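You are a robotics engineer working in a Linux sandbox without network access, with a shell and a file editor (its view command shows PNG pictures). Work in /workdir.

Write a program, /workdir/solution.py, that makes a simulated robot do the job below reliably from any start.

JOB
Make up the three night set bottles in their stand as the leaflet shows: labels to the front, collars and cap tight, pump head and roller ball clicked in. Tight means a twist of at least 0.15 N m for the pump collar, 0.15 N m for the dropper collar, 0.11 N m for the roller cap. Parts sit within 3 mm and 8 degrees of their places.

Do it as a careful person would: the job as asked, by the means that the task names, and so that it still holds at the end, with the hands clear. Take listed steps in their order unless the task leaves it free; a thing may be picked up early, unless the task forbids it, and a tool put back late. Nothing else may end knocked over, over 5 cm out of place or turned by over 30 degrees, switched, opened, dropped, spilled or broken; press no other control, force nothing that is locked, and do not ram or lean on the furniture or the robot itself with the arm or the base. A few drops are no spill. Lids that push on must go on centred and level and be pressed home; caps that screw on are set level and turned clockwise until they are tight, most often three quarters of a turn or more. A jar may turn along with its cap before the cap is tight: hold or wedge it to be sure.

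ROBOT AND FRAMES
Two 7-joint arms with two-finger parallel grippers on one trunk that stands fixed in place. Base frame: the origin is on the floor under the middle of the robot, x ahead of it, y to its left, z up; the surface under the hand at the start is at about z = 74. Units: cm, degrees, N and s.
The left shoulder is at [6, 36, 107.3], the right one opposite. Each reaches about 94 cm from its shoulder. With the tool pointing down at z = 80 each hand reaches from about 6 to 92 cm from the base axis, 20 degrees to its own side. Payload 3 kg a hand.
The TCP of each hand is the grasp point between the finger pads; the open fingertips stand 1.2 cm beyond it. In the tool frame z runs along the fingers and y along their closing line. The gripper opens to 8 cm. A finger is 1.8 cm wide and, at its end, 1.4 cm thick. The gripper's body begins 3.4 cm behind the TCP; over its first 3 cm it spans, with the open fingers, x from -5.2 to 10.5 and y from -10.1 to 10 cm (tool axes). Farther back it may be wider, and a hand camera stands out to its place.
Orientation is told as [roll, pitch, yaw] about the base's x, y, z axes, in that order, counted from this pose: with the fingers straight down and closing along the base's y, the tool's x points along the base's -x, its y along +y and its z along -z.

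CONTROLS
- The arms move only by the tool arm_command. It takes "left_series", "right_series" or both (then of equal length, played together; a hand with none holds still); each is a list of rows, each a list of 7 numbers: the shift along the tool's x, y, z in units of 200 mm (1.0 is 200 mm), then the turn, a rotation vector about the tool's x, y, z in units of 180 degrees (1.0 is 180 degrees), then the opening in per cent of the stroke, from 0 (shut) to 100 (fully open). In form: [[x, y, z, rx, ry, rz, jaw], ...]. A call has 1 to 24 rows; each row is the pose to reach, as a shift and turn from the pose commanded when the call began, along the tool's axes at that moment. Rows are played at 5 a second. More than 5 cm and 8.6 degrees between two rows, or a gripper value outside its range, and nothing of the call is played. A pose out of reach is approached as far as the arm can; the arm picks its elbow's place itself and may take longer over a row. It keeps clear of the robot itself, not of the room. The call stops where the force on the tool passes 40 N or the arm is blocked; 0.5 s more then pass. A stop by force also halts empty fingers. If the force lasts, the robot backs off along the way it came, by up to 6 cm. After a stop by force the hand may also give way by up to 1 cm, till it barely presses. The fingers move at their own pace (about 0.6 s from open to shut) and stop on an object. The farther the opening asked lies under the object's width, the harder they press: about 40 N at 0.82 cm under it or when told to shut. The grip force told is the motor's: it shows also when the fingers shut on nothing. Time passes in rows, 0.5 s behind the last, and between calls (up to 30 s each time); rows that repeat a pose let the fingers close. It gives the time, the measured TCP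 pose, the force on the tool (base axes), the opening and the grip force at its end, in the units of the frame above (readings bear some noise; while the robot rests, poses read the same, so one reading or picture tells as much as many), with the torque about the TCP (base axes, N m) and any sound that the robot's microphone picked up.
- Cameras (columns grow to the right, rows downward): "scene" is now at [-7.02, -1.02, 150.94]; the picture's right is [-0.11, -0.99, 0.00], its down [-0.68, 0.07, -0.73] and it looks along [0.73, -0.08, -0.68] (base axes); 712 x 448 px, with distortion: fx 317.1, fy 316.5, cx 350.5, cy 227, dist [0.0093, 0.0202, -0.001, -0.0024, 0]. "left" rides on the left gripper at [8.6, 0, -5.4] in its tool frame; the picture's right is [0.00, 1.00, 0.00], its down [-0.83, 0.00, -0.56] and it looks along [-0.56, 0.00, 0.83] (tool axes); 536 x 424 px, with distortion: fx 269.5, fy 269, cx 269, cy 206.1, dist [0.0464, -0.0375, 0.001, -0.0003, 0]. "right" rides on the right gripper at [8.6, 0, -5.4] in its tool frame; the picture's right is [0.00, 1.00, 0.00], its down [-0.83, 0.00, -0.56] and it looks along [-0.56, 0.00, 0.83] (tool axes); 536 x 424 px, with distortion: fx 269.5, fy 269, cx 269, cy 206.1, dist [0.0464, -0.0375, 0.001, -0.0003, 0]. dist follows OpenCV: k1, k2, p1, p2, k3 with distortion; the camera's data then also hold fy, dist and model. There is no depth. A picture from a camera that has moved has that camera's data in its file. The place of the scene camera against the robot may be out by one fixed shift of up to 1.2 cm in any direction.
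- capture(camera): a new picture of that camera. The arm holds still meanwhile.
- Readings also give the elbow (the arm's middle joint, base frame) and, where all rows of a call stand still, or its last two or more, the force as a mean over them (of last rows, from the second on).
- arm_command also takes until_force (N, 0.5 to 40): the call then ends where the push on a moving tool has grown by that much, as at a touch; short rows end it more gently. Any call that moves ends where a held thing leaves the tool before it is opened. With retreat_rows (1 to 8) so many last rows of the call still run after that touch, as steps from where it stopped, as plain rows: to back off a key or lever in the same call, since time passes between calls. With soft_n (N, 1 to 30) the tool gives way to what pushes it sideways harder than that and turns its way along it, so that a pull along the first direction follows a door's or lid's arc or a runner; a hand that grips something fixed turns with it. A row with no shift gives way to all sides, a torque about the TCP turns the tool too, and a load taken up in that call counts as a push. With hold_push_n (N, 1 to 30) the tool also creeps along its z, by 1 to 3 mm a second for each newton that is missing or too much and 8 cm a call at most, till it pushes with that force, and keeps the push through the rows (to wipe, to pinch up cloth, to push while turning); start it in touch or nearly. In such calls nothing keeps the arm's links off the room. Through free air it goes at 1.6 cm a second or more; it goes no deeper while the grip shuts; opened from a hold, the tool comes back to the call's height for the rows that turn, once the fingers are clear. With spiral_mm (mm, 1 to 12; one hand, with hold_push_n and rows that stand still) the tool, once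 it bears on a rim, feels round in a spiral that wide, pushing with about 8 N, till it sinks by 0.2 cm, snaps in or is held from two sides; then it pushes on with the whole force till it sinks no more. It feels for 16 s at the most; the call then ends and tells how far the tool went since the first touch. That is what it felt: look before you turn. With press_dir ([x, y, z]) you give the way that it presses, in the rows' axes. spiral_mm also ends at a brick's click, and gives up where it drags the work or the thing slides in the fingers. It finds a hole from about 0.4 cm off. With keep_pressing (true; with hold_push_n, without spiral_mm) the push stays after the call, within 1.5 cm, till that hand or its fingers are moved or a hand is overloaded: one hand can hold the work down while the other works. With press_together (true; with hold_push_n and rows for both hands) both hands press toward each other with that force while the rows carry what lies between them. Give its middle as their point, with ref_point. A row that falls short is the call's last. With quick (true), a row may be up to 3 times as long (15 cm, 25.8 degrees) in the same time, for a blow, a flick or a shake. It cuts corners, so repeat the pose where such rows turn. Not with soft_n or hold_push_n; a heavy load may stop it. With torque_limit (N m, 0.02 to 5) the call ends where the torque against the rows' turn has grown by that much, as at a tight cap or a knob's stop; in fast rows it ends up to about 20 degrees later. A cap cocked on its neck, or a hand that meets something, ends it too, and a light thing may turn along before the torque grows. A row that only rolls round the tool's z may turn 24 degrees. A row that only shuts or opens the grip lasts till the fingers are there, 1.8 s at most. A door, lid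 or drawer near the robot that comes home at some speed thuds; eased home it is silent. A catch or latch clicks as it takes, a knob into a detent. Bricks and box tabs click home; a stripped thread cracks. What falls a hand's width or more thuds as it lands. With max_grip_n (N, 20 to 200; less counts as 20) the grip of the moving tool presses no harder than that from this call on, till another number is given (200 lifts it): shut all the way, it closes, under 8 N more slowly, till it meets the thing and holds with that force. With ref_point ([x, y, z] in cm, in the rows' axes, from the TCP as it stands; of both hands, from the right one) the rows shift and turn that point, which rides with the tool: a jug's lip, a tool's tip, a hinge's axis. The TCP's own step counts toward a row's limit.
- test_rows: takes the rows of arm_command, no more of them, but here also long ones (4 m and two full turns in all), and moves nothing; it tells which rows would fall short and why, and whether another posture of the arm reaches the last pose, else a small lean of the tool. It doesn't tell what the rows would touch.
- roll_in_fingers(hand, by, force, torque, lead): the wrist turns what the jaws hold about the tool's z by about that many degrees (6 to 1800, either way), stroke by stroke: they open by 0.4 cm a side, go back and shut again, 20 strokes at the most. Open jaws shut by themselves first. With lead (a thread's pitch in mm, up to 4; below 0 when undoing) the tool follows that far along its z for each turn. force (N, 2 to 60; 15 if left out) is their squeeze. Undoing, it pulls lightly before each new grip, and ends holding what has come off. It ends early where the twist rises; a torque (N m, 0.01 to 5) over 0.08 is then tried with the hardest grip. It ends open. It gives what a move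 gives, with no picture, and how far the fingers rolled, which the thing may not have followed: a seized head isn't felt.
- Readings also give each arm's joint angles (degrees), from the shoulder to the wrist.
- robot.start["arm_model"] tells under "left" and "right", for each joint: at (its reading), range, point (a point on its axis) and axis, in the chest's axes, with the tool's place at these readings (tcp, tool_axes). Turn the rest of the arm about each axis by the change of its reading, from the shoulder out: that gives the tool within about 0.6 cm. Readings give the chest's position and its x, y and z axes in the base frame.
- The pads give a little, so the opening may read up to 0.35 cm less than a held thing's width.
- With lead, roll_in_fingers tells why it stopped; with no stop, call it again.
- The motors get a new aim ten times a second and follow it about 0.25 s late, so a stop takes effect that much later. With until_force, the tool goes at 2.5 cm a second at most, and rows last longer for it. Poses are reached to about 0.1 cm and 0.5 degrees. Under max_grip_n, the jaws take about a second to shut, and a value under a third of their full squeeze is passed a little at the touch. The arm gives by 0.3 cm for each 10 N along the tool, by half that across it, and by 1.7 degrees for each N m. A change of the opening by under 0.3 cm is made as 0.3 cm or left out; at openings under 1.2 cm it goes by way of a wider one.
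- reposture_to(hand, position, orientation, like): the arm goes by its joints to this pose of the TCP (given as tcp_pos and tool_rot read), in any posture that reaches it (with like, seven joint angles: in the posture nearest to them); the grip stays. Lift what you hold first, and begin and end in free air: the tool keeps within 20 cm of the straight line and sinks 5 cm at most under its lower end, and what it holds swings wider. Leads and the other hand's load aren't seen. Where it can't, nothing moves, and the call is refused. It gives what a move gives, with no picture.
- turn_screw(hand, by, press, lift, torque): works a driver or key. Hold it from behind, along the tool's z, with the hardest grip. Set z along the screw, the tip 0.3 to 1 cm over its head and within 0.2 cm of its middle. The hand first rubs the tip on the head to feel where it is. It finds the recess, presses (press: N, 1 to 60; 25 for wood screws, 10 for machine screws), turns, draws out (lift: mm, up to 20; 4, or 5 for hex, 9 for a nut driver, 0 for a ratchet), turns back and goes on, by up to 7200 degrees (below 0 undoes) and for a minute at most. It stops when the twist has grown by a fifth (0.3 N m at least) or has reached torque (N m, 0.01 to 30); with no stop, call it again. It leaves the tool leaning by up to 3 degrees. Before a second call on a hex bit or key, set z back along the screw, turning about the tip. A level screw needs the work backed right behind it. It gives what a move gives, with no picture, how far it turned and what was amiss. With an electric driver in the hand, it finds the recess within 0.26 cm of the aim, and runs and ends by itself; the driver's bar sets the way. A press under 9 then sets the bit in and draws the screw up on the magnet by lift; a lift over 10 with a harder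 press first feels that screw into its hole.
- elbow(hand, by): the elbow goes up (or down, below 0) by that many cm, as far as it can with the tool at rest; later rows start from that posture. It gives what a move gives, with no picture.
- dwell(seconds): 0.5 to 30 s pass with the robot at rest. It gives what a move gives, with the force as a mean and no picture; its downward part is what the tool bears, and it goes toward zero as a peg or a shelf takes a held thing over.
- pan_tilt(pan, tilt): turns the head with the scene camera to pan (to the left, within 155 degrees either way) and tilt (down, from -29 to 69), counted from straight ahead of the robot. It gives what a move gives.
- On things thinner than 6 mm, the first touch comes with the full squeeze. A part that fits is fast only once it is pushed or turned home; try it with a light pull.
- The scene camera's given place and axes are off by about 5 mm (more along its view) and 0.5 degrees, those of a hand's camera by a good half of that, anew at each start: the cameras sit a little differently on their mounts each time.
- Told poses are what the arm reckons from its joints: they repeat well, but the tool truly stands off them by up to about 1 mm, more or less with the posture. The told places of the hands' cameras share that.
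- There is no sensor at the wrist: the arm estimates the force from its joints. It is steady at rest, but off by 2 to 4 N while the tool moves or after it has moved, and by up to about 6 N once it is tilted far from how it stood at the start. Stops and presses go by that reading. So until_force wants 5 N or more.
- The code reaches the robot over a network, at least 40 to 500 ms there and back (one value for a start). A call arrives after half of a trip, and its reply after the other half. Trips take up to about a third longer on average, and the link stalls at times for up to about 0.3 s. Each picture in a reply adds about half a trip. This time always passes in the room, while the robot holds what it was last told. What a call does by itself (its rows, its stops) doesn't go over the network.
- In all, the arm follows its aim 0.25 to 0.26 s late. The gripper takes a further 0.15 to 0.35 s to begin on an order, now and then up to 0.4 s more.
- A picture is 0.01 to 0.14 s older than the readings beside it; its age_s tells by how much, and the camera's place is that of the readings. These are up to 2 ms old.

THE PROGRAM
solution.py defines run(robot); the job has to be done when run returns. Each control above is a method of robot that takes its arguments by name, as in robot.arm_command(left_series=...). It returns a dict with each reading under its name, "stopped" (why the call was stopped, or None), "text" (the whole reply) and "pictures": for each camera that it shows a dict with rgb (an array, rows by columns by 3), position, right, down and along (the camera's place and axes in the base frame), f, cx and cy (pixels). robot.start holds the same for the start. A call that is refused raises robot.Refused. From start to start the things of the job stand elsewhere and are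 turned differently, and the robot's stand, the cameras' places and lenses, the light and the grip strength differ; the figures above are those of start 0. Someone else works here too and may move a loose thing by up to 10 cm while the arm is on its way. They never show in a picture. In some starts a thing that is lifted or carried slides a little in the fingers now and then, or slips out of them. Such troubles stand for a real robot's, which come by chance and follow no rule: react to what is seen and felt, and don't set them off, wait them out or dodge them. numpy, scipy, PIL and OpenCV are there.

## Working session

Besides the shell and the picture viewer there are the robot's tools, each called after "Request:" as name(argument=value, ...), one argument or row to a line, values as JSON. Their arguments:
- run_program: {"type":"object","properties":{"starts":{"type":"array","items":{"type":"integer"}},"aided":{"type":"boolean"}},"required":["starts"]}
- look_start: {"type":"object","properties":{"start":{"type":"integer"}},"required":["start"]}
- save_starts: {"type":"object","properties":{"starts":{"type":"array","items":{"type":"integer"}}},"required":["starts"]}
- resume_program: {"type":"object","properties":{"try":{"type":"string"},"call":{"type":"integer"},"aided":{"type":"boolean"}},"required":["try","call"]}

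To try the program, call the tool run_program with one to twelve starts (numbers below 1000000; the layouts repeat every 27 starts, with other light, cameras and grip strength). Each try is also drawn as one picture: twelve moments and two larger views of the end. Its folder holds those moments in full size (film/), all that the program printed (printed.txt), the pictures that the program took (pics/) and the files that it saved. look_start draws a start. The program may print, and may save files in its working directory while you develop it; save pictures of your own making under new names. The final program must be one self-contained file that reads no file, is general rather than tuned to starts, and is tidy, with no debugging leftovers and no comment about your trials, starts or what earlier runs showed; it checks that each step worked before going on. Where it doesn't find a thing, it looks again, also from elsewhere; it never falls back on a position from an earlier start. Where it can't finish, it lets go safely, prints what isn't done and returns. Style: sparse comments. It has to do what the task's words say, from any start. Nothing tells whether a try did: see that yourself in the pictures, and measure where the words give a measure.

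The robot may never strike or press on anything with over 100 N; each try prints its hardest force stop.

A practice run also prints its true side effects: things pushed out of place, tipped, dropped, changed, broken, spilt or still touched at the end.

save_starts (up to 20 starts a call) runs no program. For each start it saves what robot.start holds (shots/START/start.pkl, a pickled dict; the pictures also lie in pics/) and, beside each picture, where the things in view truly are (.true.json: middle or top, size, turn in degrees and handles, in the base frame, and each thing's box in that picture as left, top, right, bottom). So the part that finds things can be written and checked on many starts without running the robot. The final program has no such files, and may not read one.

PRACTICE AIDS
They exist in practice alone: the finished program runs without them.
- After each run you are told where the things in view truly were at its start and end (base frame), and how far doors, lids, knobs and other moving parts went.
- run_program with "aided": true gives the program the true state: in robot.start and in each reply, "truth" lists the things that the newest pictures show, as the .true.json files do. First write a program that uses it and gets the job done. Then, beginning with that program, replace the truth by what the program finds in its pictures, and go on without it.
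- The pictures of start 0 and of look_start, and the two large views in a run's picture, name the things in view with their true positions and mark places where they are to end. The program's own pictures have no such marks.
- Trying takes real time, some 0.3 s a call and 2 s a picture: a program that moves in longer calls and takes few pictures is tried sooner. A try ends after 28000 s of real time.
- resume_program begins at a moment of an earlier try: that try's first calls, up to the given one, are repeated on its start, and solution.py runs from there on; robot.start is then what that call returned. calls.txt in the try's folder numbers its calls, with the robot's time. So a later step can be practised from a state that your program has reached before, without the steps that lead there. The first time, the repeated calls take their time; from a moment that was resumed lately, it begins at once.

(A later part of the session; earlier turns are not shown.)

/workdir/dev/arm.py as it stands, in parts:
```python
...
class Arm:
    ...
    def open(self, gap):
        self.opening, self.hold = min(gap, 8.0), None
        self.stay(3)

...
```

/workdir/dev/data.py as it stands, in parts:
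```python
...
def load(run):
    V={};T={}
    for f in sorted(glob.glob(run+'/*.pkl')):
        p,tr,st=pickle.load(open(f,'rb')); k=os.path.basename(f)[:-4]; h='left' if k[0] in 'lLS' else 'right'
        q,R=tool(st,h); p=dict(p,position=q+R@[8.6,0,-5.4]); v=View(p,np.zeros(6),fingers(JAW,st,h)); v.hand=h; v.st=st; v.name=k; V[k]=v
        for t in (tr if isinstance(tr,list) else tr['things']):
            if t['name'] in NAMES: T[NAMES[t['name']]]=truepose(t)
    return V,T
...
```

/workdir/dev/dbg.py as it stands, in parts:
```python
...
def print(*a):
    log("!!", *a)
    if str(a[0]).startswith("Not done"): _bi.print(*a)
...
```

```bash
cd /workdir; awk -F'[][]' '$2>=3058 && $2<=3125' runs/052_start34/log.txt | cut -c1-210 | head -90
```

```text
[3058]   4358s l arm_2  p[66.13  1.42 92.01] r[0.1, -0.1, 0.3] F[1.8, -0.5, 0.3] Tz-0.01 g1.09/23.9 stops so far: 1, the hardest at 40 N
[3059]   4359s l arm_3  p[66.13  1.41 92.02] r[0.1, -0.1, 0.3] F[1.8, -0.6, 0.5] Tz-0.01 g2.39/0.0 stops so far: 1, the hardest at 40 N
[3060]   capture left
[3060] -- after_drop h 4.27 true [65.9, 1.5, 85.2] t0 fit[0.77]
[3061]   4362s l arm_4  p[66.1   1.63 87.98] r[0.2, 0.4, -0.2] F[1.5, -1.2, 0.7] Tz0.09 g2.39/0.0 stops so far: 1, the hardest at 40 N
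[3062]   4363s l arm_2  p[66.12  1.65 87.74] r[0.1, -0.1, 0.3] F[1.3, 0.3, 1.7] Tz0.16 g2.39/0.1 stops so far: 1, the hardest at 40 N
[3063]   4365s l arm_4 {'max_grip_n': 40} p[66.12  1.64 87.74] r[0.2, -0.1, 0.4] F[1.4, 0.6, 2.0] Tz0.22 g1.07/24.3 stops so far: 1, the hardest at 40 N
[3064]   4366s l arm_4  p[66.12  1.67 88.87] r[-0.3, 0.0, 0.4] F[2.6, 0.0, -2.8] Tz-0.05 g1.07/23.2 stops so far: 1, the hardest at 40 N
[3065]   capture left
[3065] -- bottle_rose True true [75.4, 85.6] fit[0.44, 0.49]
[3066]   4371s l arm_17 {'until_force': 6} p[66.14  1.62 87.87] r[-0.5, 0.0, 0.3] F[0.9, -1.1, 1.5] Tz0.0 g1.07/24.0 stops so far: 1, the hardest at 40 N stopped in row 14 (left hand): the force on the tool cha
[3067]   4372s l arm_3  p[66.14  1.61 87.87] r[-0.5, 0.0, 0.3] F[1.0, -0.8, 1.0] Tz0.0 g2.07/0.0 stops so far: 1, the hardest at 40 N
[3068]   4374s l arm_3  p[66.15  1.67 90.85] r[-0.5, 0.0, 0.3] F[2.3, -0.2, -0.6] Tz-0.08 g2.07/0.0 stops so far: 1, the hardest at 40 N
[3068] == screw pump collar
[3069]   4377s l arm_11  p[66.73  0.25 92.89] r[0.2, -0.2, -57.5] F[1.2, -0.2, 0.1] Tz0.02 g2.07/0.0 stops so far: 1, the hardest at 40 N
[3070]   capture left
[3071]   4380s l arm_12  p[67.45  1.61 92.78] r[0.1, 0.2, 6.8] F[2.7, -1.0, 0.1] Tz0.09 g2.07/0.0 stops so far: 1, the hardest at 40 N
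[3072]   capture left
[3072] -- track_stand True [66.07 -4.95 73.88] e[ 0.07  0.05 -0.12] eyaw 0.1 tilt 0.0/0 fit[0.68]
[3072] -- inspect pump collar lotion  [66.07  1.49 74.93] e[ 0.07 -0.01  0.13] eyaw -90.1 tilt 0.2/0 | pump st [66.04  1.45 85.79] e[ 0.04 -0.15  0.09] tilt 0.6/2 | pump co [66.05  1.47 84.5 ] e[ 0.05 -0.03 -0.
[3073]   4384s l arm_9  p[66.03  1.43 90.2 ] r[0.2, 0.0, 54.8] F[1.8, 1.0, 2.1] Tz0.05 g4.17/0.0 stops so far: 1, the hardest at 40 N
[3074]   4386s l arm_6 {'until_force': 10} p[66.1   1.51 85.97] r[0.0, -0.2, 55.0] F[1.6, -0.5, 2.9] Tz0.03 g4.17/0.0 stops so far: 1, the hardest at 40 N
[3075]   4388s l arm_2  p[66.09  1.51 85.7 ] r[0.0, -0.2, 55.0] F[1.4, -0.9, 3.4] Tz0.04 g4.17/0.2 stops so far: 1, the hardest at 40 N
[3076]   4389s l arm_2  p[66.05  1.45 85.72] r[0.0, -0.2, 55.0] F[1.3, -0.8, 1.2] Tz0.01 g4.17/0.0 stops so far: 1, the hardest at 40 N
[3077]   4391s l arm_4 {'max_grip_n': 20} p[66.04  1.46 85.7 ] r[0.0, -0.2, 55.0] F[1.3, -0.8, 1.3] Tz0.01 g3.09/18.6 stops so far: 1, the hardest at 40 N
[3078]   4392s l arm_2  p[66.1   1.43 85.64] r[-0.2, -0.2, 55.0] F[-1.0, 0.3, 10.1] Tz0.04 g3.09/19.0 stops so far: 1, the hardest at 40 N
[3079]   4393s l arm_2  p[66.09  1.38 85.65] r[-0.3, -0.1, 43.4] F[-1.8, 2.2, 9.0] Tz0.0 g3.09/18.7 stops so far: 1, the hardest at 40 N
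[3080]   4395s l arm_2  p[66.03  1.36 85.65] r[-0.4, -0.3, 31.3] F[0.8, 1.5, 9.2] Tz-0.02 g3.09/18.6 stops so far: 1, the hardest at 40 N
[3081]   4396s l arm_2  p[66.08  1.36 85.66] r[-0.3, -0.1, 19.4] F[-0.1, 0.3, 8.8] Tz-0.02 g3.09/19.1 stops so far: 1, the hardest at 40 N
[3082]   4397s l arm_2  p[66.07  1.34 85.66] r[-0.4, -0.3, 7.4] F[-1.5, 0.3, 8.3] Tz0.03 g3.09/18.8 stops so far: 1, the hardest at 40 N
[3083]   4398s l arm_2  p[66.04  1.36 85.65] r[-0.3, -0.4, -4.7] F[-0.9, 0.0, 9.9] Tz0.03 g3.09/19.2 stops so far: 1, the hardest at 40 N
[3084]   4399s l arm_2  p[66.    1.36 85.65] r[-0.2, -0.6, -16.7] F[0.2, 1.5, 11.1] Tz0.11 g3.09/19.0 stops so far: 1, the hardest at 40 N
[3085]   4401s l arm_2  p[66.04  1.35 85.66] r[-0.2, -0.3, -28.6] F[-0.4, 0.1, 8.7] Tz0.02 g3.09/19.1 stops so far: 1, the hardest at 40 N
[3086]   4402s l arm_2  p[66.01  1.34 85.66] r[0.0, -0.3, -40.7] F[-1.2, 1.7, 11.0] Tz0.08 g3.09/18.9 stops so far: 1, the hardest at 40 N
[3087]   4403s l arm_2  p[66.02  1.36 85.66] r[0.2, -0.3, -52.6] F[-3.0, 1.3, 13.1] Tz0.07 g3.08/19.3 stops so far: 1, the hardest at 40 N
[3088]   4404s l arm_2  p[66.05  1.36 85.66] r[0.2, -0.4, -64.5] F[-2.0, 2.4, 11.8] Tz0.12 g3.09/19.2 stops so far: 1, the hardest at 40 N
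[3089]   4406s l arm_2  p[66.04  1.33 85.66] r[0.2, -0.2, -76.5] F[-1.0, 2.0, 8.8] Tz0.15 g3.08/18.6 stops so far: 1, the hardest at 40 N
[3090]   4407s l arm_2  p[66.    1.37 85.66] r[0.4, -0.3, -88.5] F[-0.5, 2.0, 9.8] Tz0.06 g3.08/18.6 stops so far: 1, the hardest at 40 N
[3091]   4408s l arm_1  p[66.02  1.37 85.65] r[0.3, 0.0, -95.1] F[-1.1, 1.6, 10.0] Tz0.14 g3.08/18.7 stops so far: 1, the hardest at 40 N
[3092]   4409s l arm_2  p[66.03  1.36 85.66] r[0.3, 0.1, -95.1] F[0.5, 2.1, 4.8] Tz0.13 g3.08/19.2 stops so far: 1, the hardest at 40 N
[3093]   4411s l arm_3  p[66.02  1.36 85.68] r[0.2, 0.1, -95.1] F[1.6, 1.3, 1.1] Tz0.1 g4.19/0.1 stops so far: 1, the hardest at 40 N
[3094]   capture left
[3094] -- track_stand True [66.04 -4.99 73.92] e[ 0.04  0.01 -0.08] eyaw 0.3 tilt 0.0/0 fit[0.83]
[3095]   4414s l arm_8  p[65.99  1.4  85.42] r[-0.4, -0.1, 55.5] F[0.7, -1.3, 1.0] Tz-0.04 g4.19/0.0 stops so far: 1, the hardest at 40 N
[3096]   4416s l arm_2  p[66.03  1.43 85.75] r[0.1, -0.3, 54.5] F[0.3, -2.0, 0.5] Tz0.0 g4.19/0.0 stops so far: 1, the hardest at 40 N
[3097]   4417s l arm_2  p[66.01  1.42 85.75] r[0.3, 0.4, 55.1] F[1.4, -0.6, 0.4] Tz0.07 g4.19/0.1 stops so far: 1, the hardest at 40 N
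[3098]   4418s l arm_2  p[65.96  1.43 85.78] r[0.0, -0.3, 55.0] F[2.0, -1.2, -0.3] Tz0.1 g4.19/0.1 stops so far: 1, the hardest at 40 N
[3099]   4420s l arm_4 {'max_grip_n': 20} p[65.96  1.43 85.8 ] r[0.0, -0.3, 55.0] F[2.1, -1.4, -0.2] Tz0.1 g3.09/19.2 stops so far: 1, the hardest at 40 N
[3100]   4421s l arm_2  p[66.03  1.36 85.76] r[-0.1, -0.3, 55.1] F[-0.6, 0.0, 10.6] Tz0.13 g3.09/19.7 stops so far: 1, the hardest at 40 N
[3101]   4423s l arm_2  p[66.02  1.37 85.74] r[-0.4, -0.3, 43.2] F[0.2, -0.4, 10.2] Tz0.11 g3.08/19.1 stops so far: 1, the hardest at 40 N
[3102]   4424s l arm_2  p[66.05  1.37 85.75] r[-0.4, -0.2, 31.3] F[-0.7, 0.6, 9.3] Tz0.14 g3.08/19.6 stops so far: 1, the hardest at 40 N
[3103]   4425s l arm_2  p[66.01  1.38 85.74] r[-0.1, -0.5, 19.2] F[0.6, -0.4, 10.6] Tz0.14 g3.08/18.9 stops so far: 1, the hardest at 40 N
[3104]   4426s l arm_2  p[66.01  1.4  85.73] r[-0.3, -0.5, 7.1] F[-0.2, -0.3, 11.1] Tz0.07 g3.08/18.5 stops so far: 1, the hardest at 40 N
[3105]   4428s l arm_2  p[66.02  1.38 85.73] r[-0.3, -0.5, -5.0] F[1.3, 0.1, 7.9] Tz-0.01 g3.08/18.9 stops so far: 1, the hardest at 40 N
[3106]   4429s l arm_2  p[66.02  1.36 85.71] r[-0.1, -0.5, -17.0] F[1.2, -0.1, 8.1] Tz0.12 g3.08/18.7 stops so far: 1, the hardest at 40 N
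[3107]   4430s l arm_2  p[66.04  1.36 85.71] r[0.0, -0.3, -29.2] F[-0.6, 0.6, 8.4] Tz0.01 g3.08/19.1 stops so far: 1, the hardest at 40 N
[3108]   4431s l arm_2  p[66.    1.36 85.71] r[0.2, -0.5, -41.0] F[1.1, 0.6, 11.3] Tz0.19 g3.08/19.1 stops so far: 1, the hardest at 40 N
[3109]   4433s l arm_2  p[66.08  1.34 85.7 ] r[0.3, -0.5, -53.2] F[-1.2, 0.5, 9.4] Tz0.03 g3.08/19.3 stops so far: 1, the hardest at 40 N
[3110]   4434s l arm_2  p[66.04  1.36 85.69] r[0.4, -0.5, -65.1] F[2.7, -1.4, 7.4] Tz0.07 g3.08/19.3 stops so far: 1, the hardest at 40 N
[3111]   4435s l arm_2  p[66.06  1.34 85.7 ] r[0.4, -0.4, -77.1] F[-0.5, 0.8, 9.1] Tz0.03 g3.08/19.0 stops so far: 1, the hardest at 40 N
[3112]   4436s l arm_2  p[66.04  1.32 85.7 ] r[0.2, -0.3, -88.9] F[1.4, 1.2, 11.2] Tz0.1 g3.08/18.9 stops so far: 1, the hardest at 40 N
[3113]   4437s l arm_1  p[66.06  1.33 85.71] r[0.4, -0.3, -95.1] F[-1.0, 0.1, 11.7] Tz0.06 g3.08/18.9 stops so far: 1, the hardest at 40 N
[3114]   4438s l arm_2  p[65.99  1.37 85.72] r[0.3, -0.2, -95.2] F[2.2, 0.3, 3.5] Tz0.03 g3.07/18.5 stops so far: 1, the hardest at 40 N
[3115]   4440s l arm_3  p[65.99  1.39 85.64] r[0.3, -0.2, -95.2] F[1.6, 0.4, 1.4] Tz0.02 g4.17/0.1 stops so far: 1, the hardest at 40 N
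[3116]   capture left
[3116] -- track_stand True [66.06 -4.98 73.96] e[ 0.06  0.02 -0.04] eyaw 0.3 tilt 0.0/0 fit[0.78]
[3117]   4443s l arm_8  p[65.89  1.35 85.61] r[0.0, -0.3, 55.5] F[3.0, -0.7, -0.3] Tz0.04 g4.17/0.0 stops so far: 1, the hardest at 40 N
[3118]   4445s l arm_2  p[66.08  1.51 85.82] r[-0.4, 0.1, 54.6] F[3.5, -0.9, 0.7] Tz0.03 g4.17/0.0 stops so far: 1, the hardest at 40 N
[3119]   4446s l arm_2  p[66.03  1.42 85.75] r[0.2, 0.0, 55.4] F[3.2, -0.8, 2.0] Tz0.02 g4.17/0.1 stops so far: 1, the hardest at 40 N
[3120]   4448s l arm_4 {'max_grip_n': 20} p[66.05  1.45 85.72] r[0.2, 0.0, 55.1] F[3.5, -0.9, 1.9] Tz0.03 g3.08/20.3 stops so far: 1, the hardest at 40 N
[3121]   4449s l arm_2  p[66.09  1.41 85.66] r[0.1, 0.1, 55.1] F[1.5, 0.1, 10.9] Tz0.03 g3.08/20.0 stops so far: 1, the hardest at 40 N
[3122]   4450s l arm_2  p[66.05  1.41 85.66] r[-0.1, 0.1, 43.4] F[0.9, 0.2, 10.4] Tz0.08 g3.08/19.6 stops so far: 1, the hardest at 40 N
[3123]   4452s l arm_2  p[66.04  1.41 85.66] r[0.1, 0.1, 31.2] F[1.4, 0.9, 8.9] Tz0.0 g3.08/19.5 stops so far: 1, the hardest at 40 N
[3124]   4453s l arm_2  p[66.11  1.37 85.68] r[-0.1, 0.1, 19.4] F[-0.7, 0.2, 10.3] Tz0.06 g3.08/19.5 stops so far: 1, the hardest at 40 N
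[3125]   4454s l arm_2  p[66.13  1.38 85.69] r[-0.3, 0.0, 7.3] F[-1.4, 1.6, 9.5] Tz0.15 g3.08/19.0 stops so far: 1, the hardest at 40 N
```

```bash
cd /workdir; awk -F'[][]' '$2>=4460 && $2<=4500' runs/052_start34/log.txt | cut -c1-210 | head -70; cat > dev/tr.py <<'EOF'
import sys, glob, pickle
run, lo, hi = sys.argv[1], int(sys.argv[2]), int(sys.argv[3]); names = sys.argv[4:]
for f in sorted(glob.glob(f"/workdir/runs/{run}/v*.pkl")):
    n = int(f[-8:-4])
    if lo <= n <= hi:
        r = pickle.load(open(f, "rb"))[1]; t = r.get("truth") or []
        t = t if isinstance(t, list) else t["things"]
        print(n, *[f"{x['name'][:8]} {x['centre']} {x['foot_top_z']} y{x['yaw']} t{x.get('tilt')} |" for x in t if any(k in x["name"] for k in names)])
EOF
python3 dev/tr.py 052_start34 3055 3250 "pump collar" "pump stem" lotion;  python3 dev/tr.py 052_start34 4455 4500 "pump collar" "pump stem" lotion
```

```text
[4460]   6265s l arm_3  p[66.19  1.36 93.62] r[0.0, 0.0, -0.2] F[1.2, -1.2, 0.0] Tz-0.03 g2.44/0.1 stops so far: 1, the hardest at 40 N
[4461]   capture left
[4461] -- after_drop h 5.72 true [66.1, 1.4, 85.2] t0 fit[0.81]
[4462]   6267s l arm_5  p[66.18  1.39 88.17] r[0.0, 0.0, -0.7] F[3.1, -1.1, 2.1] Tz-0.03 g2.44/0.0 stops so far: 1, the hardest at 40 N
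[4463]   6268s l arm_2  p[66.18  1.41 87.9 ] r[0.0, 0.1, -0.7] F[3.2, -1.7, 1.7] Tz-0.01 g2.44/0.1 stops so far: 1, the hardest at 40 N
[4464]   6270s l arm_4 {'max_grip_n': 40} p[66.18  1.42 87.93] r[0.0, 0.1, -0.7] F[3.4, -1.4, 2.1] Tz-0.01 g1.05/23.9 stops so far: 1, the hardest at 40 N
[4465]   6272s l arm_3  p[66.15  1.45 89.01] r[0.1, 0.1, -0.2] F[2.7, 0.1, -1.7] Tz-0.09 g1.05/24.3 stops so far: 1, the hardest at 40 N
[4466]   capture left
[4466] -- bottle_rose True true [75.8, 85.9] fit[0.42, 0.47]
[4467]   6276s l arm_17 {'until_force': 6} p[66.23  1.43 87.92] r[0.1, 0.1, -0.2] F[3.3, -1.1, 0.7] Tz-0.02 g1.05/24.0 stops so far: 1, the hardest at 40 N stopped in row 16 (left hand): the force on the tool c
[4468]   6278s l arm_3  p[66.13  1.46 87.9 ] r[0.1, 0.1, -0.2] F[3.8, -1.6, -1.2] Tz-0.03 g2.05/0.0 stops so far: 1, the hardest at 40 N
[4469]   6280s l arm_3  p[66.1   1.43 90.89] r[0.1, 0.1, -0.2] F[2.2, 0.2, -2.9] Tz0.0 g2.05/0.0 stops so far: 1, the hardest at 40 N
[4469] == screw pump collar
[4470]   6282s l arm_11  p[66.93  0.2  92.97] r[0.1, -0.3, -58.0] F[1.8, 1.0, -0.2] Tz-0.1 g2.05/0.0 stops so far: 1, the hardest at 40 N
[4471]   capture left
[4472]   6286s l arm_12  p[67.54  1.51 92.92] r[0.1, 0.1, 6.3] F[3.4, -1.0, -1.3] Tz-0.06 g2.05/0.0 stops so far: 1, the hardest at 40 N
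[4473]   capture left
[4473] -- track_stand True [66.14 -4.98 73.94] e[ 0.04  0.02 -0.06] eyaw 0.6 tilt 0.0/0 fit[0.72]
[4473] -- inspect pump collar lotion  [66.16  1.44 75.01] e[0.06 0.04 0.21] eyaw -89.1 tilt 0.2/0 | pump st [66.16  1.45 85.68] e[ 0.06 -0.05  0.08] tilt 0.8/1 | pump co [66.14  1.4  84.45] e[0.04 0.   0.15] ti
[4474]   6290s l arm_9  p[66.21  1.37 90.3 ] r[0.0, 0.2, 55.0] F[1.6, -0.1, -0.4] Tz0.07 g4.25/0.0 stops so far: 1, the hardest at 40 N
[4475]   6292s l arm_6 {'until_force': 10} p[66.17  1.38 86.06] r[0.0, 0.2, 54.9] F[2.9, -0.8, 1.8] Tz-0.06 g4.25/0.0 stops so far: 1, the hardest at 40 N
[4476]   6293s l arm_2  p[66.1   1.43 85.83] r[0.0, 0.2, 54.9] F[2.3, -0.8, 1.4] Tz-0.09 g4.25/0.0 stops so far: 1, the hardest at 40 N
[4477]   6295s l arm_2  p[66.1   1.43 85.7 ] r[0.0, 0.2, 54.9] F[1.2, -0.7, 0.7] Tz-0.03 g4.25/0.1 stops so far: 1, the hardest at 40 N
[4478]   6296s l arm_2  p[66.2   1.4  85.71] r[0.0, 0.2, 54.9] F[1.8, -0.7, 0.7] Tz-0.01 g4.25/0.0 stops so far: 1, the hardest at 40 N
[4479]   6297s l arm_2  p[66.09  1.41 85.83] r[0.0, 0.2, 54.9] F[1.0, -0.3, 0.2] Tz-0.02 g4.25/0.1 stops so far: 1, the hardest at 40 N
[4480]   6299s l arm_4 {'max_grip_n': 20} p[66.11  1.4  85.85] r[0.3, -0.2, 55.0] F[0.8, 0.7, 0.0] Tz-0.04 g3.15/19.2 stops so far: 1, the hardest at 40 N
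[4481]   6300s l arm_2  p[66.2   1.36 85.79] r[0.2, -0.1, 55.0] F[-1.4, 2.2, 10.0] Tz0.0 g3.16/19.0 stops so far: 1, the hardest at 40 N
[4482]   6302s l arm_2  p[66.07  1.23 85.75] r[0.4, -0.2, 43.4] F[-2.1, 2.7, 11.5] Tz0.06 g3.15/18.7 stops so far: 1, the hardest at 40 N
[4483]   6303s l arm_2  p[66.1   1.26 85.69] r[0.2, -0.1, 31.6] F[-2.3, -1.2, 9.7] Tz0.19 g3.12/17.9 stops so far: 1, the hardest at 40 N
[4484]   6304s l arm_2  p[66.11  1.35 85.54] r[0.0, 0.0, 19.5] F[1.8, -1.0, 7.9] Tz0.2 g3.17/19.3 stops so far: 1, the hardest at 40 N
[4485]   6305s l arm_2  p[66.16  1.38 85.48] r[0.2, -0.1, 7.2] F[2.4, -0.8, 5.3] Tz0.15 g3.09/16.7 stops so far: 1, the hardest at 40 N
[4486]   6307s l arm_2  p[66.16  1.39 85.44] r[0.2, -0.2, -4.4] F[4.9, -0.3, 1.1] Tz0.26 g3.17/19.2 stops so far: 1, the hardest at 40 N
[4487]   6308s l arm_2  p[66.18  1.34 85.4 ] r[0.2, -0.2, -16.6] F[1.7, 2.0, 3.7] Tz0.25 g3.16/19.3 stops so far: 1, the hardest at 40 N
[4488]   6309s l arm_2  p[66.15  1.36 85.36] r[0.2, -0.1, -28.3] F[1.9, 1.1, 4.2] Tz0.32 g3.12/18.0 stops so far: 1, the hardest at 40 N
[4489]   6310s l arm_2  p[66.14  1.34 85.32] r[0.2, -0.2, -40.5] F[2.7, 0.6, 1.5] Tz0.25 g3.19/20.0 stops so far: 1, the hardest at 40 N
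[4490]   6312s l arm_2  p[66.14  1.35 85.28] r[0.1, -0.2, -52.9] F[3.0, 0.8, 2.6] Tz0.11 g3.09/17.4 stops so far: 1, the hardest at 40 N
[4491]   6313s l arm_2  p[66.13  1.32 85.26] r[0.2, 0.1, -64.6] F[4.9, -0.1, 2.2] Tz0.31 g3.16/19.3 stops so far: 1, the hardest at 40 N
[4492]   6315s l arm_3  p[66.09  1.34 85.19] r[0.2, 0.1, -65.2] F[5.9, 0.1, -0.6] Tz0.01 g4.16/0.1 stops so far: 1, the hardest at 40 N
[4493]   capture left
[4493] -- track_stand True [66.13 -5.01 73.95] e[ 0.03 -0.01 -0.05] eyaw 0.7 tilt 0.0/0 fit[0.73]
[4494]   6317s l arm_2  p[66.11  1.39 89.21] r[0.3, 0.1, -65.1] F[3.4, -0.8, -0.7] Tz-0.04 g4.16/0.0 stops so far: 1, the hardest at 40 N
[4495]   6318s l arm_2  p[66.91  0.24 92.9 ] r[0.0, -0.1, -58.0] F[2.1, 0.4, 0.0] Tz-0.16 g4.16/0.0 stops so far: 1, the hardest at 40 N
[4496]   capture left
[4497]   6322s l arm_12  p[67.56  1.48 92.89] r[0.0, 0.3, 6.1] F[1.5, -1.5, 0.6] Tz-0.05 g4.16/0.1 stops so far: 1, the hardest at 40 N
[4498]   capture left
[4498] -- track_stand True [66.2  -4.95 73.9 ] e[ 0.1   0.05 -0.1 ] eyaw 0.7 tilt 0.0/0 fit[0.66]
[4498] -- inspect pump collar lotion  [66.2   1.49 74.98] e[0.1  0.09 0.18] eyaw -89.5 tilt 0.4/0 | pump st [66.21  1.47 85.59] e[ 0.11 -0.03 -0.01] tilt 1.2/1 | pump co [66.18  1.43 84.34] e[0.08 0.03 0.04] ti
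[4498] -- sits pump collar True miss [-0.05 -0.03 -0.02] [66.16  1.42 84.32] e[0.06 0.02 0.02] tilt 0.4/0 fit[0.6]
[4498] == fit_part pump head
[4499]   6326s l arm_12  p[67.03  0.24 92.91] r[-0.1, 0.0, -57.7] F[3.7, 0.5, -0.1] Tz-0.14 g4.16/0.0 stops so far: 1, the hardest at 40 N
[4500]   capture left
3055 lotion b [65.9, 1.5, 79.8] [74.8, 84.8] y0.0 t0 | pump ste [66.0, 1.7, 84.4] [79.1, 89.6] y94.0 t1 | pump col [66.0, 1.6, 86.7] [85.7, 87.6] y-88.0 t1 |
3060 lotion b [65.9, 1.5, 79.8] [74.8, 84.8] y0.0 t0 | pump ste [65.9, 1.6, 82.9] [77.7, 88.2] y94.0 t1 | pump col [65.9, 1.5, 85.2] [84.3, 86.1] y-87.0 t0 |
3065 lotion b [66.1, 1.6, 80.5] [75.4, 85.6] y-1.0 t1 | pump ste [66.1, 1.6, 84.1] [78.9, 89.4] y99.0 t2 | pump col [66.0, 1.6, 86.4] [85.4, 87.4] y-82.0 t2 |
3070 lotion b [66.0, 1.5, 79.8] [74.8, 84.8] y0.0 t0 | pump ste [66.0, 1.6, 83.1] [77.9, 88.4] y100.0 t2 | pump col [66.0, 1.5, 85.4] [84.4, 86.4] y-78.0 t2 |
3072 lotion b [66.0, 1.5, 79.8] [74.8, 84.8] y0.0 t0 | pump ste [66.0, 1.6, 83.1] [77.9, 88.4] y100.0 t2 | pump col [66.0, 1.5, 85.4] [84.4, 86.4] y-78.0 t2 |
3094 lotion b [66.0, 1.4, 79.8] [74.8, 84.8] y0.0 t0 | pump ste [66.0, 1.5, 83.1] [77.9, 88.3] y84.0 t0 | pump col [66.0, 1.4, 85.4] [84.5, 86.3] y132.0 t0 |
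3116 lotion b [66.0, 1.4, 79.8] [74.8, 84.8] y0.0 t0 | pump ste [66.0, 1.5, 83.1] [77.9, 88.3] y56.0 t1 | pump col [66.0, 1.4, 85.4] [84.4, 86.3] y-18.0 t1 |
3137 lotion b [66.0, 1.4, 79.8] [74.8, 84.8] y0.0 t0 | pump ste [66.0, 1.5, 83.1] [77.9, 88.3] y38.0 t1 | pump col [66.0, 1.4, 85.4] [84.4, 86.3] y-168.0 t1 |
3157 lotion b [66.0, 1.4, 79.8] [74.8, 84.8] y-2.0 t0 | pump ste [66.0, 1.5, 83.1] [77.9, 88.3] y15.0 t1 | pump col [66.0, 1.5, 85.4] [84.5, 86.3] y42.0 t1 |
3178 lotion b [66.0, 1.4, 79.8] [74.8, 84.8] y-1.0 t0 | pump ste [66.0, 1.5, 83.1] [77.9, 88.3] y-4.0 t1 | pump col [66.0, 1.5, 85.4] [84.4, 86.3] y-109.0 t1 |
3202 lotion b [66.0, 1.4, 79.8] [74.8, 84.8] y-1.0 t0 | pump ste [66.0, 1.5, 83.1] [77.9, 88.3] y-11.0 t0 | pump col [66.0, 1.5, 85.4] [84.5, 86.3] y102.0 t0 |
3222 lotion b [66.0, 1.4, 79.8] [74.8, 84.8] y-1.0 t0 | pump ste [66.0, 1.5, 83.1] [77.9, 88.3] y-29.0 t0 | pump col [66.1, 1.4, 85.4] [84.5, 86.3] y-48.0 t0 |
3242 lotion b [66.1, 1.4, 79.8] [74.8, 84.8] y0.0 t0 | pump ste [66.1, 1.5, 83.1] [77.9, 88.3] y-47.0 t1 | pump col [66.1, 1.4, 85.4] [84.5, 86.3] y161.0 t1 |
4457 lotion b [66.1, 1.4, 79.8] [74.8, 84.8] y0.0 t0 | pump ste [66.0, 1.4, 84.1] [78.9, 89.3] y19.0 t0 | pump col [66.0, 1.4, 86.3] [85.4, 87.2] y144.0 t0 |
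4461 lotion b [66.1, 1.4, 79.8] [74.8, 84.8] y0.0 t0 | pump ste [66.1, 1.5, 82.9] [77.7, 88.2] y19.0 t1 | pump col [66.1, 1.4, 85.2] [84.3, 86.1] y144.0 t0 |
4466 lotion b [66.1, 1.4, 80.9] [75.8, 85.9] y-2.0 t1 | pump ste [66.1, 1.5, 84.1] [78.9, 89.3] y18.0 t1 | pump col [66.0, 1.4, 86.3] [85.4, 87.2] y142.0 t1 |
4471 lotion b [66.1, 1.4, 79.8] [74.8, 84.8] y-2.0 t0 | pump ste [66.1, 1.5, 83.0] [77.7, 88.2] y17.0 t1 | pump col [66.1, 1.4, 85.2] [84.3, 86.1] y141.0 t0 |
4473 lotion b [66.1, 1.4, 79.8] [74.8, 84.8] y-2.0 t0 | pump ste [66.1, 1.5, 83.0] [77.7, 88.2] y17.0 t1 | pump col [66.1, 1.4, 85.2] [84.3, 86.1] y141.0 t0 |
4493 lotion b [66.1, 1.4, 79.8] [74.8, 84.8] y-2.0 t0 | pump ste [66.1, 1.5, 83.0] [77.7, 88.2] y16.0 t1 | pump col [66.1, 1.4, 85.2] [84.3, 86.1] y141.0 t0 |
4496 lotion b [66.1, 1.4, 79.8] [74.8, 84.8] y-2.0 t0 | pump ste [66.1, 1.5, 83.0] [77.7, 88.2] y16.0 t1 | pump col [66.1, 1.4, 85.2] [84.3, 86.1] y141.0 t0 |
4498 lotion b [66.1, 1.4, 79.8] [74.8, 84.8] y-2.0 t0 | pump ste [66.1, 1.5, 83.0] [77.7, 88.2] y16.0 t1 | pump col [66.1, 1.4, 85.2] [84.3, 86.1] y141.0 t0 |
4500 lotion b [66.1, 1.4, 79.8] [74.8, 84.8] y-2.0 t0 | pump ste [66.1, 1.5, 83.0] [77.7, 88.2] y16.0 t1 | pump col [66.1, 1.4, 85.2] [84.3, 86.1] y141.0 t0 |
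```

```bash
cd /workdir; head -c 600 runs/047_start3/calls.txt; echo; tail -32 runs/047_start3/solution.py; grep -c . runs/047_start3/log.txt; cut -c1-190 runs/047_start3/log.txt | head -70
```

```text
1 1.2 s arm_command
2 2.6 s arm_command
3 3.4 s arm_command
4 5.3 s arm_command
5 9.3 s arm_command
6 9.3 s capture
7 13.1 s arm_command
8 13.1 s capture
9 17.9 s arm_command
10 18.0 s capture
11 19.3 s arm_command
12 23.4 s arm_command
13 27.0 s arm_command
14 27.1 s capture
15 30.8 s arm_command
16 30.9 s capture
17 35.6 s arm_command
18 35.7 s capture
19 37.0 s arm_command
20 40.6 s arm_command
21 41.3 s arm_command
22 44.1 s arm_command
23 44.2 s capture
24 47.0 s arm_command
25 47.0 s capture
26 48.4 s arm_command
27 50.1 s arm_command
28 51.1 s arm_command
29 52.0 s arm_command
30 54.0 s
            except Trouble as e: log("SLIP", e); a.open(8); a.look(); T(name)
        w = world(a, held)
        held = hover(a, held, mouth, w.yaw + yaw - a.yaw if name != "pump head" else yaw, np.array([0, 0, -lead]))
        down(a, held, goal, **k)
        return held

    def roll(a, name, by, torque, n=3):
        for i in range(n):
            r = a.call("roll_in_fingers", hand=a.side, by=by, force=15, torque=torque, lead=3); a.opening = a.gap; a.look(); T(name)
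            if "stopped:" in r["text"]: break


    a = L
    C = np.array([73.42, 10.57, 86.2]); D = np.array([-.17, .05, -1]); Y = 75
    a.opening = 0
    def TT():
        a.look(); log("TRUE", *[f"{n[:8]} {_TR[n]['centre']} {_TR[n]['foot_top_z']} y{_TR[n]['yaw']} t{_TR[n]['tilt']} |" for n in ("pump collar", "pump stem", "lotion bottle")])
    def regrip():
        a.open(4.4); a.move(C + UP * .3, tool_axes(Y), 1); a.settle(C, tool_axes(Y), within=.06); a.grip(60)
    def check(tag):
        a.move([*C[:2], a.pos[2] + .6], tool_axes(a.yaw), .3); a.look()
        up = _TR["lotion bottle"]["foot_top_z"][0] > 74.95
        log("RESULT", tag, "ENGAGED" if up else "free", _TR["pump stem"]["foot_top_z"], _TR["pump collar"]["foot_top_z"])
        a.shift([0, 0, -.6], .3)
        return up
    X = np.array([73.43, 10.57, 84.85])
    a.open(4.4); a.move(X + UP * .3, tool_axes(75), 1); a.settle(X, tool_axes(75), within=.05); a.grip(60)
    for i in range(19):
        r = a.play([(UP * -.003 * k, UP * -3.4 * k) for k in (1, 2, 3)] + [(UP * -.009, UP * -10.2)] * 2)
        a.look()
        log("STEP", i, "hand", round(a.yaw, 1), "Tz", r["left_ft_torque"][2], "collar", _TR["pump collar"]["yaw"], _TR["pump collar"]["foot_top_z"], "bottle", _TR["lotion bottle"]["yaw"], "stand", _TR["stand"]["yaw"], r.get("heard"))
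    a.open(4.4); a.shift([0, 0, 5]); TT()
66
[1]   405s l arm_3  p[73.45 10.56 88.96] r[0.2, -0.3, 74.9] F[0.2, 0.2, 1.4] Tz0.25 g4.43/0.0 stops so far: 1, the hardest at 56 N
[2]   406s l arm_5  p[73.43 10.55 85.21] r[0.0, 0.2, 74.9] F[-1.0, -0.1, 2.2] Tz-0.2 g4.43/0.1 stops so far: 1, the hardest at 56 N
[3]   407s l arm_2  p[73.44 10.67 84.81] r[0.1, 0.2, 74.9] F[-1.7, 0.1, 2.3] Tz0.0 g4.43/0.0 stops so far: 1, the hardest at 56 N
[4]   408s l arm_2  p[73.46 10.57 84.9 ] r[0.0, 0.2, 74.9] F[0.4, -0.5, 1.6] Tz0.04 g4.43/0.1 stops so far: 1, the hardest at 56 N
[5]   410s l arm_4 {'max_grip_n': 60} p[73.44 10.57 84.77] r[0.0, 0.2, 74.9] F[-1.3, -1.8, 2.1] Tz0.01 g3.16/31.6 stops so far: 1, the hardest at 56 N
[6]   412s l arm_5  p[73.44 10.56 84.78] r[0.0, 0.1, 65.0] F[-1.1, 1.1, 1.6] Tz-0.08 g3.16/32.2 stops so far: 1, the hardest at 56 N
[7]   capture left
[7] STEP 0 hand 65.0 Tz -0.08 collar 158.0 [83.6, 85.4] bottle -97.0 stand -95.0 None
[8]   413s l arm_5  p[73.44 10.56 84.76] r[0.0, 0.1, 54.8] F[-1.2, -0.4, 1.6] Tz0.08 g3.16/32.0 stops so far: 1, the hardest at 56 N
[9]   capture left
[9] STEP 1 hand 54.8 Tz 0.08 collar 148.0 [83.6, 85.4] bottle -97.0 stand -95.0 None
[10]   415s l arm_5  p[73.43 10.56 84.75] r[0.0, 0.1, 44.7] F[-0.4, -1.4, 2.5] Tz0.02 g3.16/32.5 stops so far: 1, the hardest at 56 N
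[11]   capture left
[11] STEP 2 hand 44.7 Tz 0.02 collar 138.0 [83.6, 85.4] bottle -97.0 stand -95.0 None
[12]   416s l arm_5  p[73.43 10.57 84.74] r[0.0, 0.2, 34.4] F[-1.2, -0.7, 0.9] Tz0.03 g3.16/31.9 stops so far: 1, the hardest at 56 N
[13]   capture left
[13] STEP 3 hand 34.4 Tz 0.03 collar 127.0 [83.6, 85.4] bottle -97.0 stand -95.0 None
[14]   418s l arm_5  p[73.43 10.57 84.73] r[0.0, 0.2, 24.5] F[-1.4, -1.3, 0.4] Tz0.14 g3.16/31.6 stops so far: 1, the hardest at 56 N
[15]   capture left
[15] STEP 4 hand 24.5 Tz 0.14 collar 117.0 [83.6, 85.4] bottle -97.0 stand -95.0 None
[16]   420s l arm_5  p[73.43 10.57 84.72] r[0.0, 0.2, 14.4] F[-1.1, -0.9, 0.3] Tz0.16 g3.16/31.7 stops so far: 1, the hardest at 56 N
[17]   capture left
[17] STEP 5 hand 14.4 Tz 0.16 collar 107.0 [83.6, 85.4] bottle -97.0 stand -95.0 None
[18]   422s l arm_5  p[73.44 10.54 84.73] r[0.2, 0.0, 3.9] F[-0.3, 1.0, 3.0] Tz0.07 g3.13/30.7 stops so far: 1, the hardest at 56 N
[19]   capture left
[19] STEP 6 hand 3.9 Tz 0.07 collar 104.0 [83.6, 85.4] bottle -97.0 stand -95.0 None
[20]   423s l arm_5  p[73.46 10.56 84.73] r[0.1, 0.1, -5.9] F[1.2, 1.7, 1.3] Tz0.42 g3.08/29.6 stops so far: 1, the hardest at 56 N
[21]   capture left
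[21] STEP 7 hand -5.9 Tz 0.42 collar 99.0 [83.6, 85.4] bottle -97.0 stand -95.0 None
[22]   425s l arm_5  p[73.43 10.53 84.73] r[0.1, -0.2, -15.8] F[2.4, -1.2, 3.0] Tz0.45 g3.08/29.5 stops so far: 1, the hardest at 56 N
[23]   capture left
[23] STEP 8 hand -15.8 Tz 0.45 collar 90.0 [83.6, 85.4] bottle -101.0 stand -99.0 None
[24]   426s l arm_5  p[73.39 10.53 84.77] r[-0.2, 0.1, -26.4] F[-0.3, -4.1, -0.3] Tz0.47 g3.08/29.4 stops so far: 1, the hardest at 56 N
[25]   capture left
[25] STEP 9 hand -26.4 Tz 0.47 collar 80.0 [83.6, 85.4] bottle -109.0 stand -107.0 None
[26]   428s l arm_5  p[73.44 10.51 84.74] r[-0.3, 0.1, -36.5] F[-2.5, -2.4, 0.9] Tz0.39 g3.08/29.8 stops so far: 1, the hardest at 56 N
[27]   capture left
[27] STEP 10 hand -36.5 Tz 0.39 collar 70.0 [83.6, 85.4] bottle -117.0 stand -115.0 None
[28]   430s l arm_5  p[73.42 10.51 84.74] r[-0.3, 0.2, -46.6] F[-2.9, -2.7, 1.7] Tz0.24 g3.08/29.2 stops so far: 1, the hardest at 56 N
[29]   capture left
[29] STEP 11 hand -46.6 Tz 0.24 collar 59.0 [83.6, 85.4] bottle -125.0 stand -124.0 None
[30]   432s l arm_5  p[73.37 10.54 84.74] r[0.0, 0.2, -56.9] F[-2.4, -1.3, 0.5] Tz0.38 g3.08/29.4 stops so far: 1, the hardest at 56 N
[31]   capture left
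[31] STEP 12 hand -56.9 Tz 0.38 collar 49.0 [83.6, 85.4] bottle -134.0 stand -133.0 None
[32]   433s l arm_5  p[73.41 10.51 84.74] r[-0.3, 0.2, -67.2] F[-3.8, -3.0, 1.2] Tz0.15 g3.08/29.3 stops so far: 1, the hardest at 56 N
[33]   capture left
[33] STEP 13 hand -67.2 Tz 0.15 collar 39.0 [83.6, 85.4] bottle -143.0 stand -141.0 None
[34]   435s l arm_5  p[73.38 10.51 84.74] r[-0.2, 0.2, -77.3] F[-1.8, -1.8, 1.3] Tz0.3 g3.08/29.6 stops so far: 1, the hardest at 56 N
[35]   capture left
[35] STEP 14 hand -77.3 Tz 0.3 collar 29.0 [83.6, 85.4] bottle -152.0 stand -150.0 None
[36]   436s l arm_5  p[73.39 10.51 84.73] r[-0.1, 0.3, -87.5] F[-3.5, -2.3, 0.3] Tz0.4 g3.08/29.8 stops so far: 1, the hardest at 56 N
[37]   capture left
[37] STEP 15 hand -87.5 Tz 0.4 collar 19.0 [83.6, 85.4] bottle -161.0 stand -159.0 None
[38]   438s l arm_5  p[73.38 10.5  84.72] r[-0.2, 0.4, -97.7] F[-2.0, -1.8, 4.0] Tz0.29 g3.08/29.7 stops so far: 1, the hardest at 56 N
[39]   capture left
[39] STEP 16 hand -97.7 Tz 0.29 collar 10.0 [83.6, 85.4] bottle -170.0 stand -168.0 None
[40]   440s l arm_5  p[73.39 10.53 84.71] r[-0.1, 0.2, -107.6] F[-0.9, -1.6, 4.5] Tz0.37 g3.08/29.8 stops so far: 1, the hardest at 56 N
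[41]   capture left
[41] STEP 17 hand -107.6 Tz 0.37 collar 0.0 [83.6, 85.4] bottle -179.0 stand -177.0 None
[42]   442s l arm_5  p[73.39 10.52 84.7 ] r[-0.1, 0.4, -118.0] F[-1.6, 0.0, 4.3] Tz0.13 g3.1/30.0 stops so far: 1, the hardest at 56 N
[43]   capture left
[43] STEP 18 hand -118.0 Tz 0.13 collar -9.0 [83.6, 85.4] bottle 171.0 stand 173.0 None
[44]   443s l arm_3  p[73.41 10.55 84.65] r[-0.1, 0.4, -118.7] F[-0.1, 0.0, 1.4] Tz-0.15 g4.4/0.1 stops so far: 1, the hardest at 56 N
[45]   445s l arm_5  p[73.42 10.5  89.65] r[-0.1, 0.4, -118.7] F[-1.1, -0.8, -1.1] Tz-0.11 g4.4/0.0 stops so far: 1, the hardest at 56 N
[46]   capture left
[46] TRUE pump col [73.3, 10.4, 84.5] [83.6, 85.4] y-9.0 t0 | pump ste [73.3, 10.3, 82.2] [77.0, 87.4] y107.0 t0 | lotion b [73.3, 10.4, 79.8] [74.8, 84.8] y172.0 t0 |
```

```bash
cd /workdir; for r in 019 032; do echo "== $r"; grep -n "TRUE\|roll\|RESULT" runs/${r}_start3/log.txt | cut -c1-260 | tail -32; done; tail -12 runs/032_start3/solution.py
```

```text
== 019
11:[10] TRUE pump stem [73.5, 10.5, 83.1] [77.9, 88.3] -77.0 1 {}
12:[10] TRUE lotion bottle [73.4, 10.5, 79.8] [74.8, 84.8] -95.0 0 {}
15:[12] TRUE pump stem [73.5, 10.5, 83.1] [77.9, 88.3] -77.0 1 {}
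18:[14] TRUE pump stem [73.6, 10.5, 83.1] [77.9, 88.4] -77.0 1 {}
19:[14] TRUE lotion bottle [73.4, 10.5, 79.8] [74.8, 84.9] -94.0 1 {}
23:[17] TRUE pump stem [73.5, 10.6, 83.1] [77.9, 88.4] -74.0 2 {}
49:[37] TRUE pump collar [73.5, 10.5, 85.4] [84.4, 86.3] -14.0 0 {}
52:[39] TRUE pump collar [73.6, 10.5, 85.3] [84.4, 86.3] 105.0 0 {}
53:[39] TRUE pump stem [73.6, 10.6, 83.1] [77.9, 88.3] -102.0 0 {}
54:[39] TRUE lotion bottle [73.5, 10.6, 79.8] [74.8, 84.9] -95.0 1 {}
61:[45] TRUE pump collar [73.6, 10.5, 85.3] [84.4, 86.3] -133.0 1 {}
62:[45] TRUE pump stem [73.7, 10.6, 83.1] [77.8, 88.3] -121.0 1 {}
63:[45] TRUE lotion bottle [73.5, 10.5, 79.8] [74.8, 84.9] -95.0 1 {}
70:[51] TRUE pump collar [73.9, 10.4, 85.3] [84.2, 86.3] -146.0 3 {}
71:[51] TRUE pump stem [73.9, 10.4, 83.0] [77.7, 88.2] -50.0 2 {}
72:[51] TRUE lotion bottle [73.6, 10.5, 79.9] [74.8, 85.0] -94.0 3 {}
79:[57] TRUE pump collar [73.4, 10.6, 85.2] [84.3, 86.1] -145.0 0 {}
== 032
7:[5] TRUE pump stem [73.6, 10.6, 82.9] [77.7, 88.1] -48.0 1 {}
8:[5] TRUE lotion bottle [73.4, 10.6, 79.8] [74.8, 84.8] -95.0 0 {}
12:[7] TRUE pump collar [73.5, 10.6, 85.2] [84.3, 86.1] -151.0 1 {}
13:[7] TRUE pump stem [73.6, 10.6, 82.9] [77.7, 88.1] -50.0 1 {}
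14:[7] TRUE lotion bottle [73.4, 10.6, 79.8] [74.8, 84.8] -95.0 1 {}
18:[9] TRUE pump collar [73.4, 10.6, 85.1] [84.2, 86.0] 113.0 0 {}
19:[9] TRUE pump stem [73.6, 10.5, 82.8] [77.6, 88.0] -69.0 2 {}
20:[9] TRUE lotion bottle [73.4, 10.6, 79.8] [74.8, 84.8] -96.0 0 {}
24:[11] TRUE pump collar [73.4, 10.6, 85.0] [84.1, 85.9] 17.0 0 {}
25:[11] TRUE pump stem [73.5, 10.6, 82.7] [77.5, 88.0] -78.0 2 {}
26:[11] TRUE lotion bottle [73.4, 10.6, 79.8] [74.8, 84.8] -96.0 0 {}
36:[19] TRUE pump collar [73.5, 10.6, 84.9] [84.0, 85.8] -79.0 0 {}
37:[19] TRUE pump stem [73.6, 10.6, 82.7] [77.4, 87.9] -98.0 2 {}
38:[19] TRUE lotion bottle [73.5, 10.6, 79.8] [74.8, 84.8] -97.0 0 {}
42:[21] TRUE pump collar [73.4, 10.6, 84.9] [84.0, 85.8] -174.0 0 {}
43:[21] TRUE pump stem [73.6, 10.5, 82.6] [77.3, 87.8] -111.0 2 {}
44:[21] TRUE lotion bottle [73.4, 10.6, 79.8] [74.8, 84.8] -96.0 0 {}
52:[27] TRUE pump collar [73.4, 10.7, 84.8] [83.9, 85.7] 89.0 0 {}
53:[27] TRUE pump stem [73.6, 10.6, 82.5] [77.3, 87.7] -129.0 2 {}
54:[27] TRUE lotion bottle [73.4, 10.6, 79.8] [74.8, 84.8] -96.0 1 {}
58:[29] TRUE pump collar [73.5, 10.6, 84.7] [83.8, 85.6] -6.0 0 {}
59:[29] TRUE pump stem [73.6, 10.6, 82.4] [77.2, 87.7] -144.0 1 {}
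60:[29] TRUE lotion bottle [73.5, 10.6, 79.8] [74.8, 84.8] -97.0 0 {}
69:[36] TRUE pump collar [73.4, 10.6, 84.6] [83.7, 85.6] -97.0 0 {}
70:[36] TRUE pump stem [73.6, 10.6, 82.4] [77.1, 87.6] -142.0 1 {}
71:[36] TRUE lotion bottle [73.4, 10.6, 79.8] [74.8, 84.8] -97.0 0 {}
75:[38] TRUE pump collar [73.5, 10.6, 84.6] [83.6, 85.5] 167.0 0 {}
76:[38] TRUE pump stem [73.6, 10.6, 82.3] [77.0, 87.5] -144.0 1 {}
77:[38] TRUE lotion bottle [73.5, 10.6, 79.8] [74.8, 84.8] -97.0 0 {}
85:[45] TRUE pump collar [73.4, 10.6, 84.5] [83.6, 85.4] 168.0 0 {}
86:[45] TRUE pump stem [73.6, 10.5, 82.2] [77.0, 87.5] -146.0 1 {}
87:[45] TRUE lotion bottle [73.4, 10.6, 79.8] [74.8, 84.8] -96.0 0 {}
    C = np.array([73.42, 10.57, 85.5])
    a.opening = 4.6
    a.move(C + UP * 2, tool_axes(75)); a.move(C + UP * .3, tool_axes(75), 1); a.settle(C, tool_axes(75))
    a.grip(60); a.look(); T("pump collar", "pump stem", "lotion bottle")
    for lim in (.3, .45, .6, .8, 1.0, 1.0, 1.3, 1.3, 1.3):
        y0 = a.yaw
        r = a.play([(UP * -.3 * (k + 1) * 4 / 360, UP * -4 * (k + 1)) for k in range(24)], torque_limit=lim)
        log("TURNED", y0 - a.yaw, r.get("heard"), r["left_ft_torque"])
        a.look(); T("pump collar", "pump stem", "lotion bottle")
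        if a.yaw < -60:
            a.open(4.4); a.move(a.pos, tool_axes(75)); a.settle(np.r_[C[:2], a.pos[2]], tool_axes(75)); a.grip(60)
    a.open(4.4); a.shift([0, 0, 4]); a.look(); T("pump collar", "pump stem", "lotion bottle")
```

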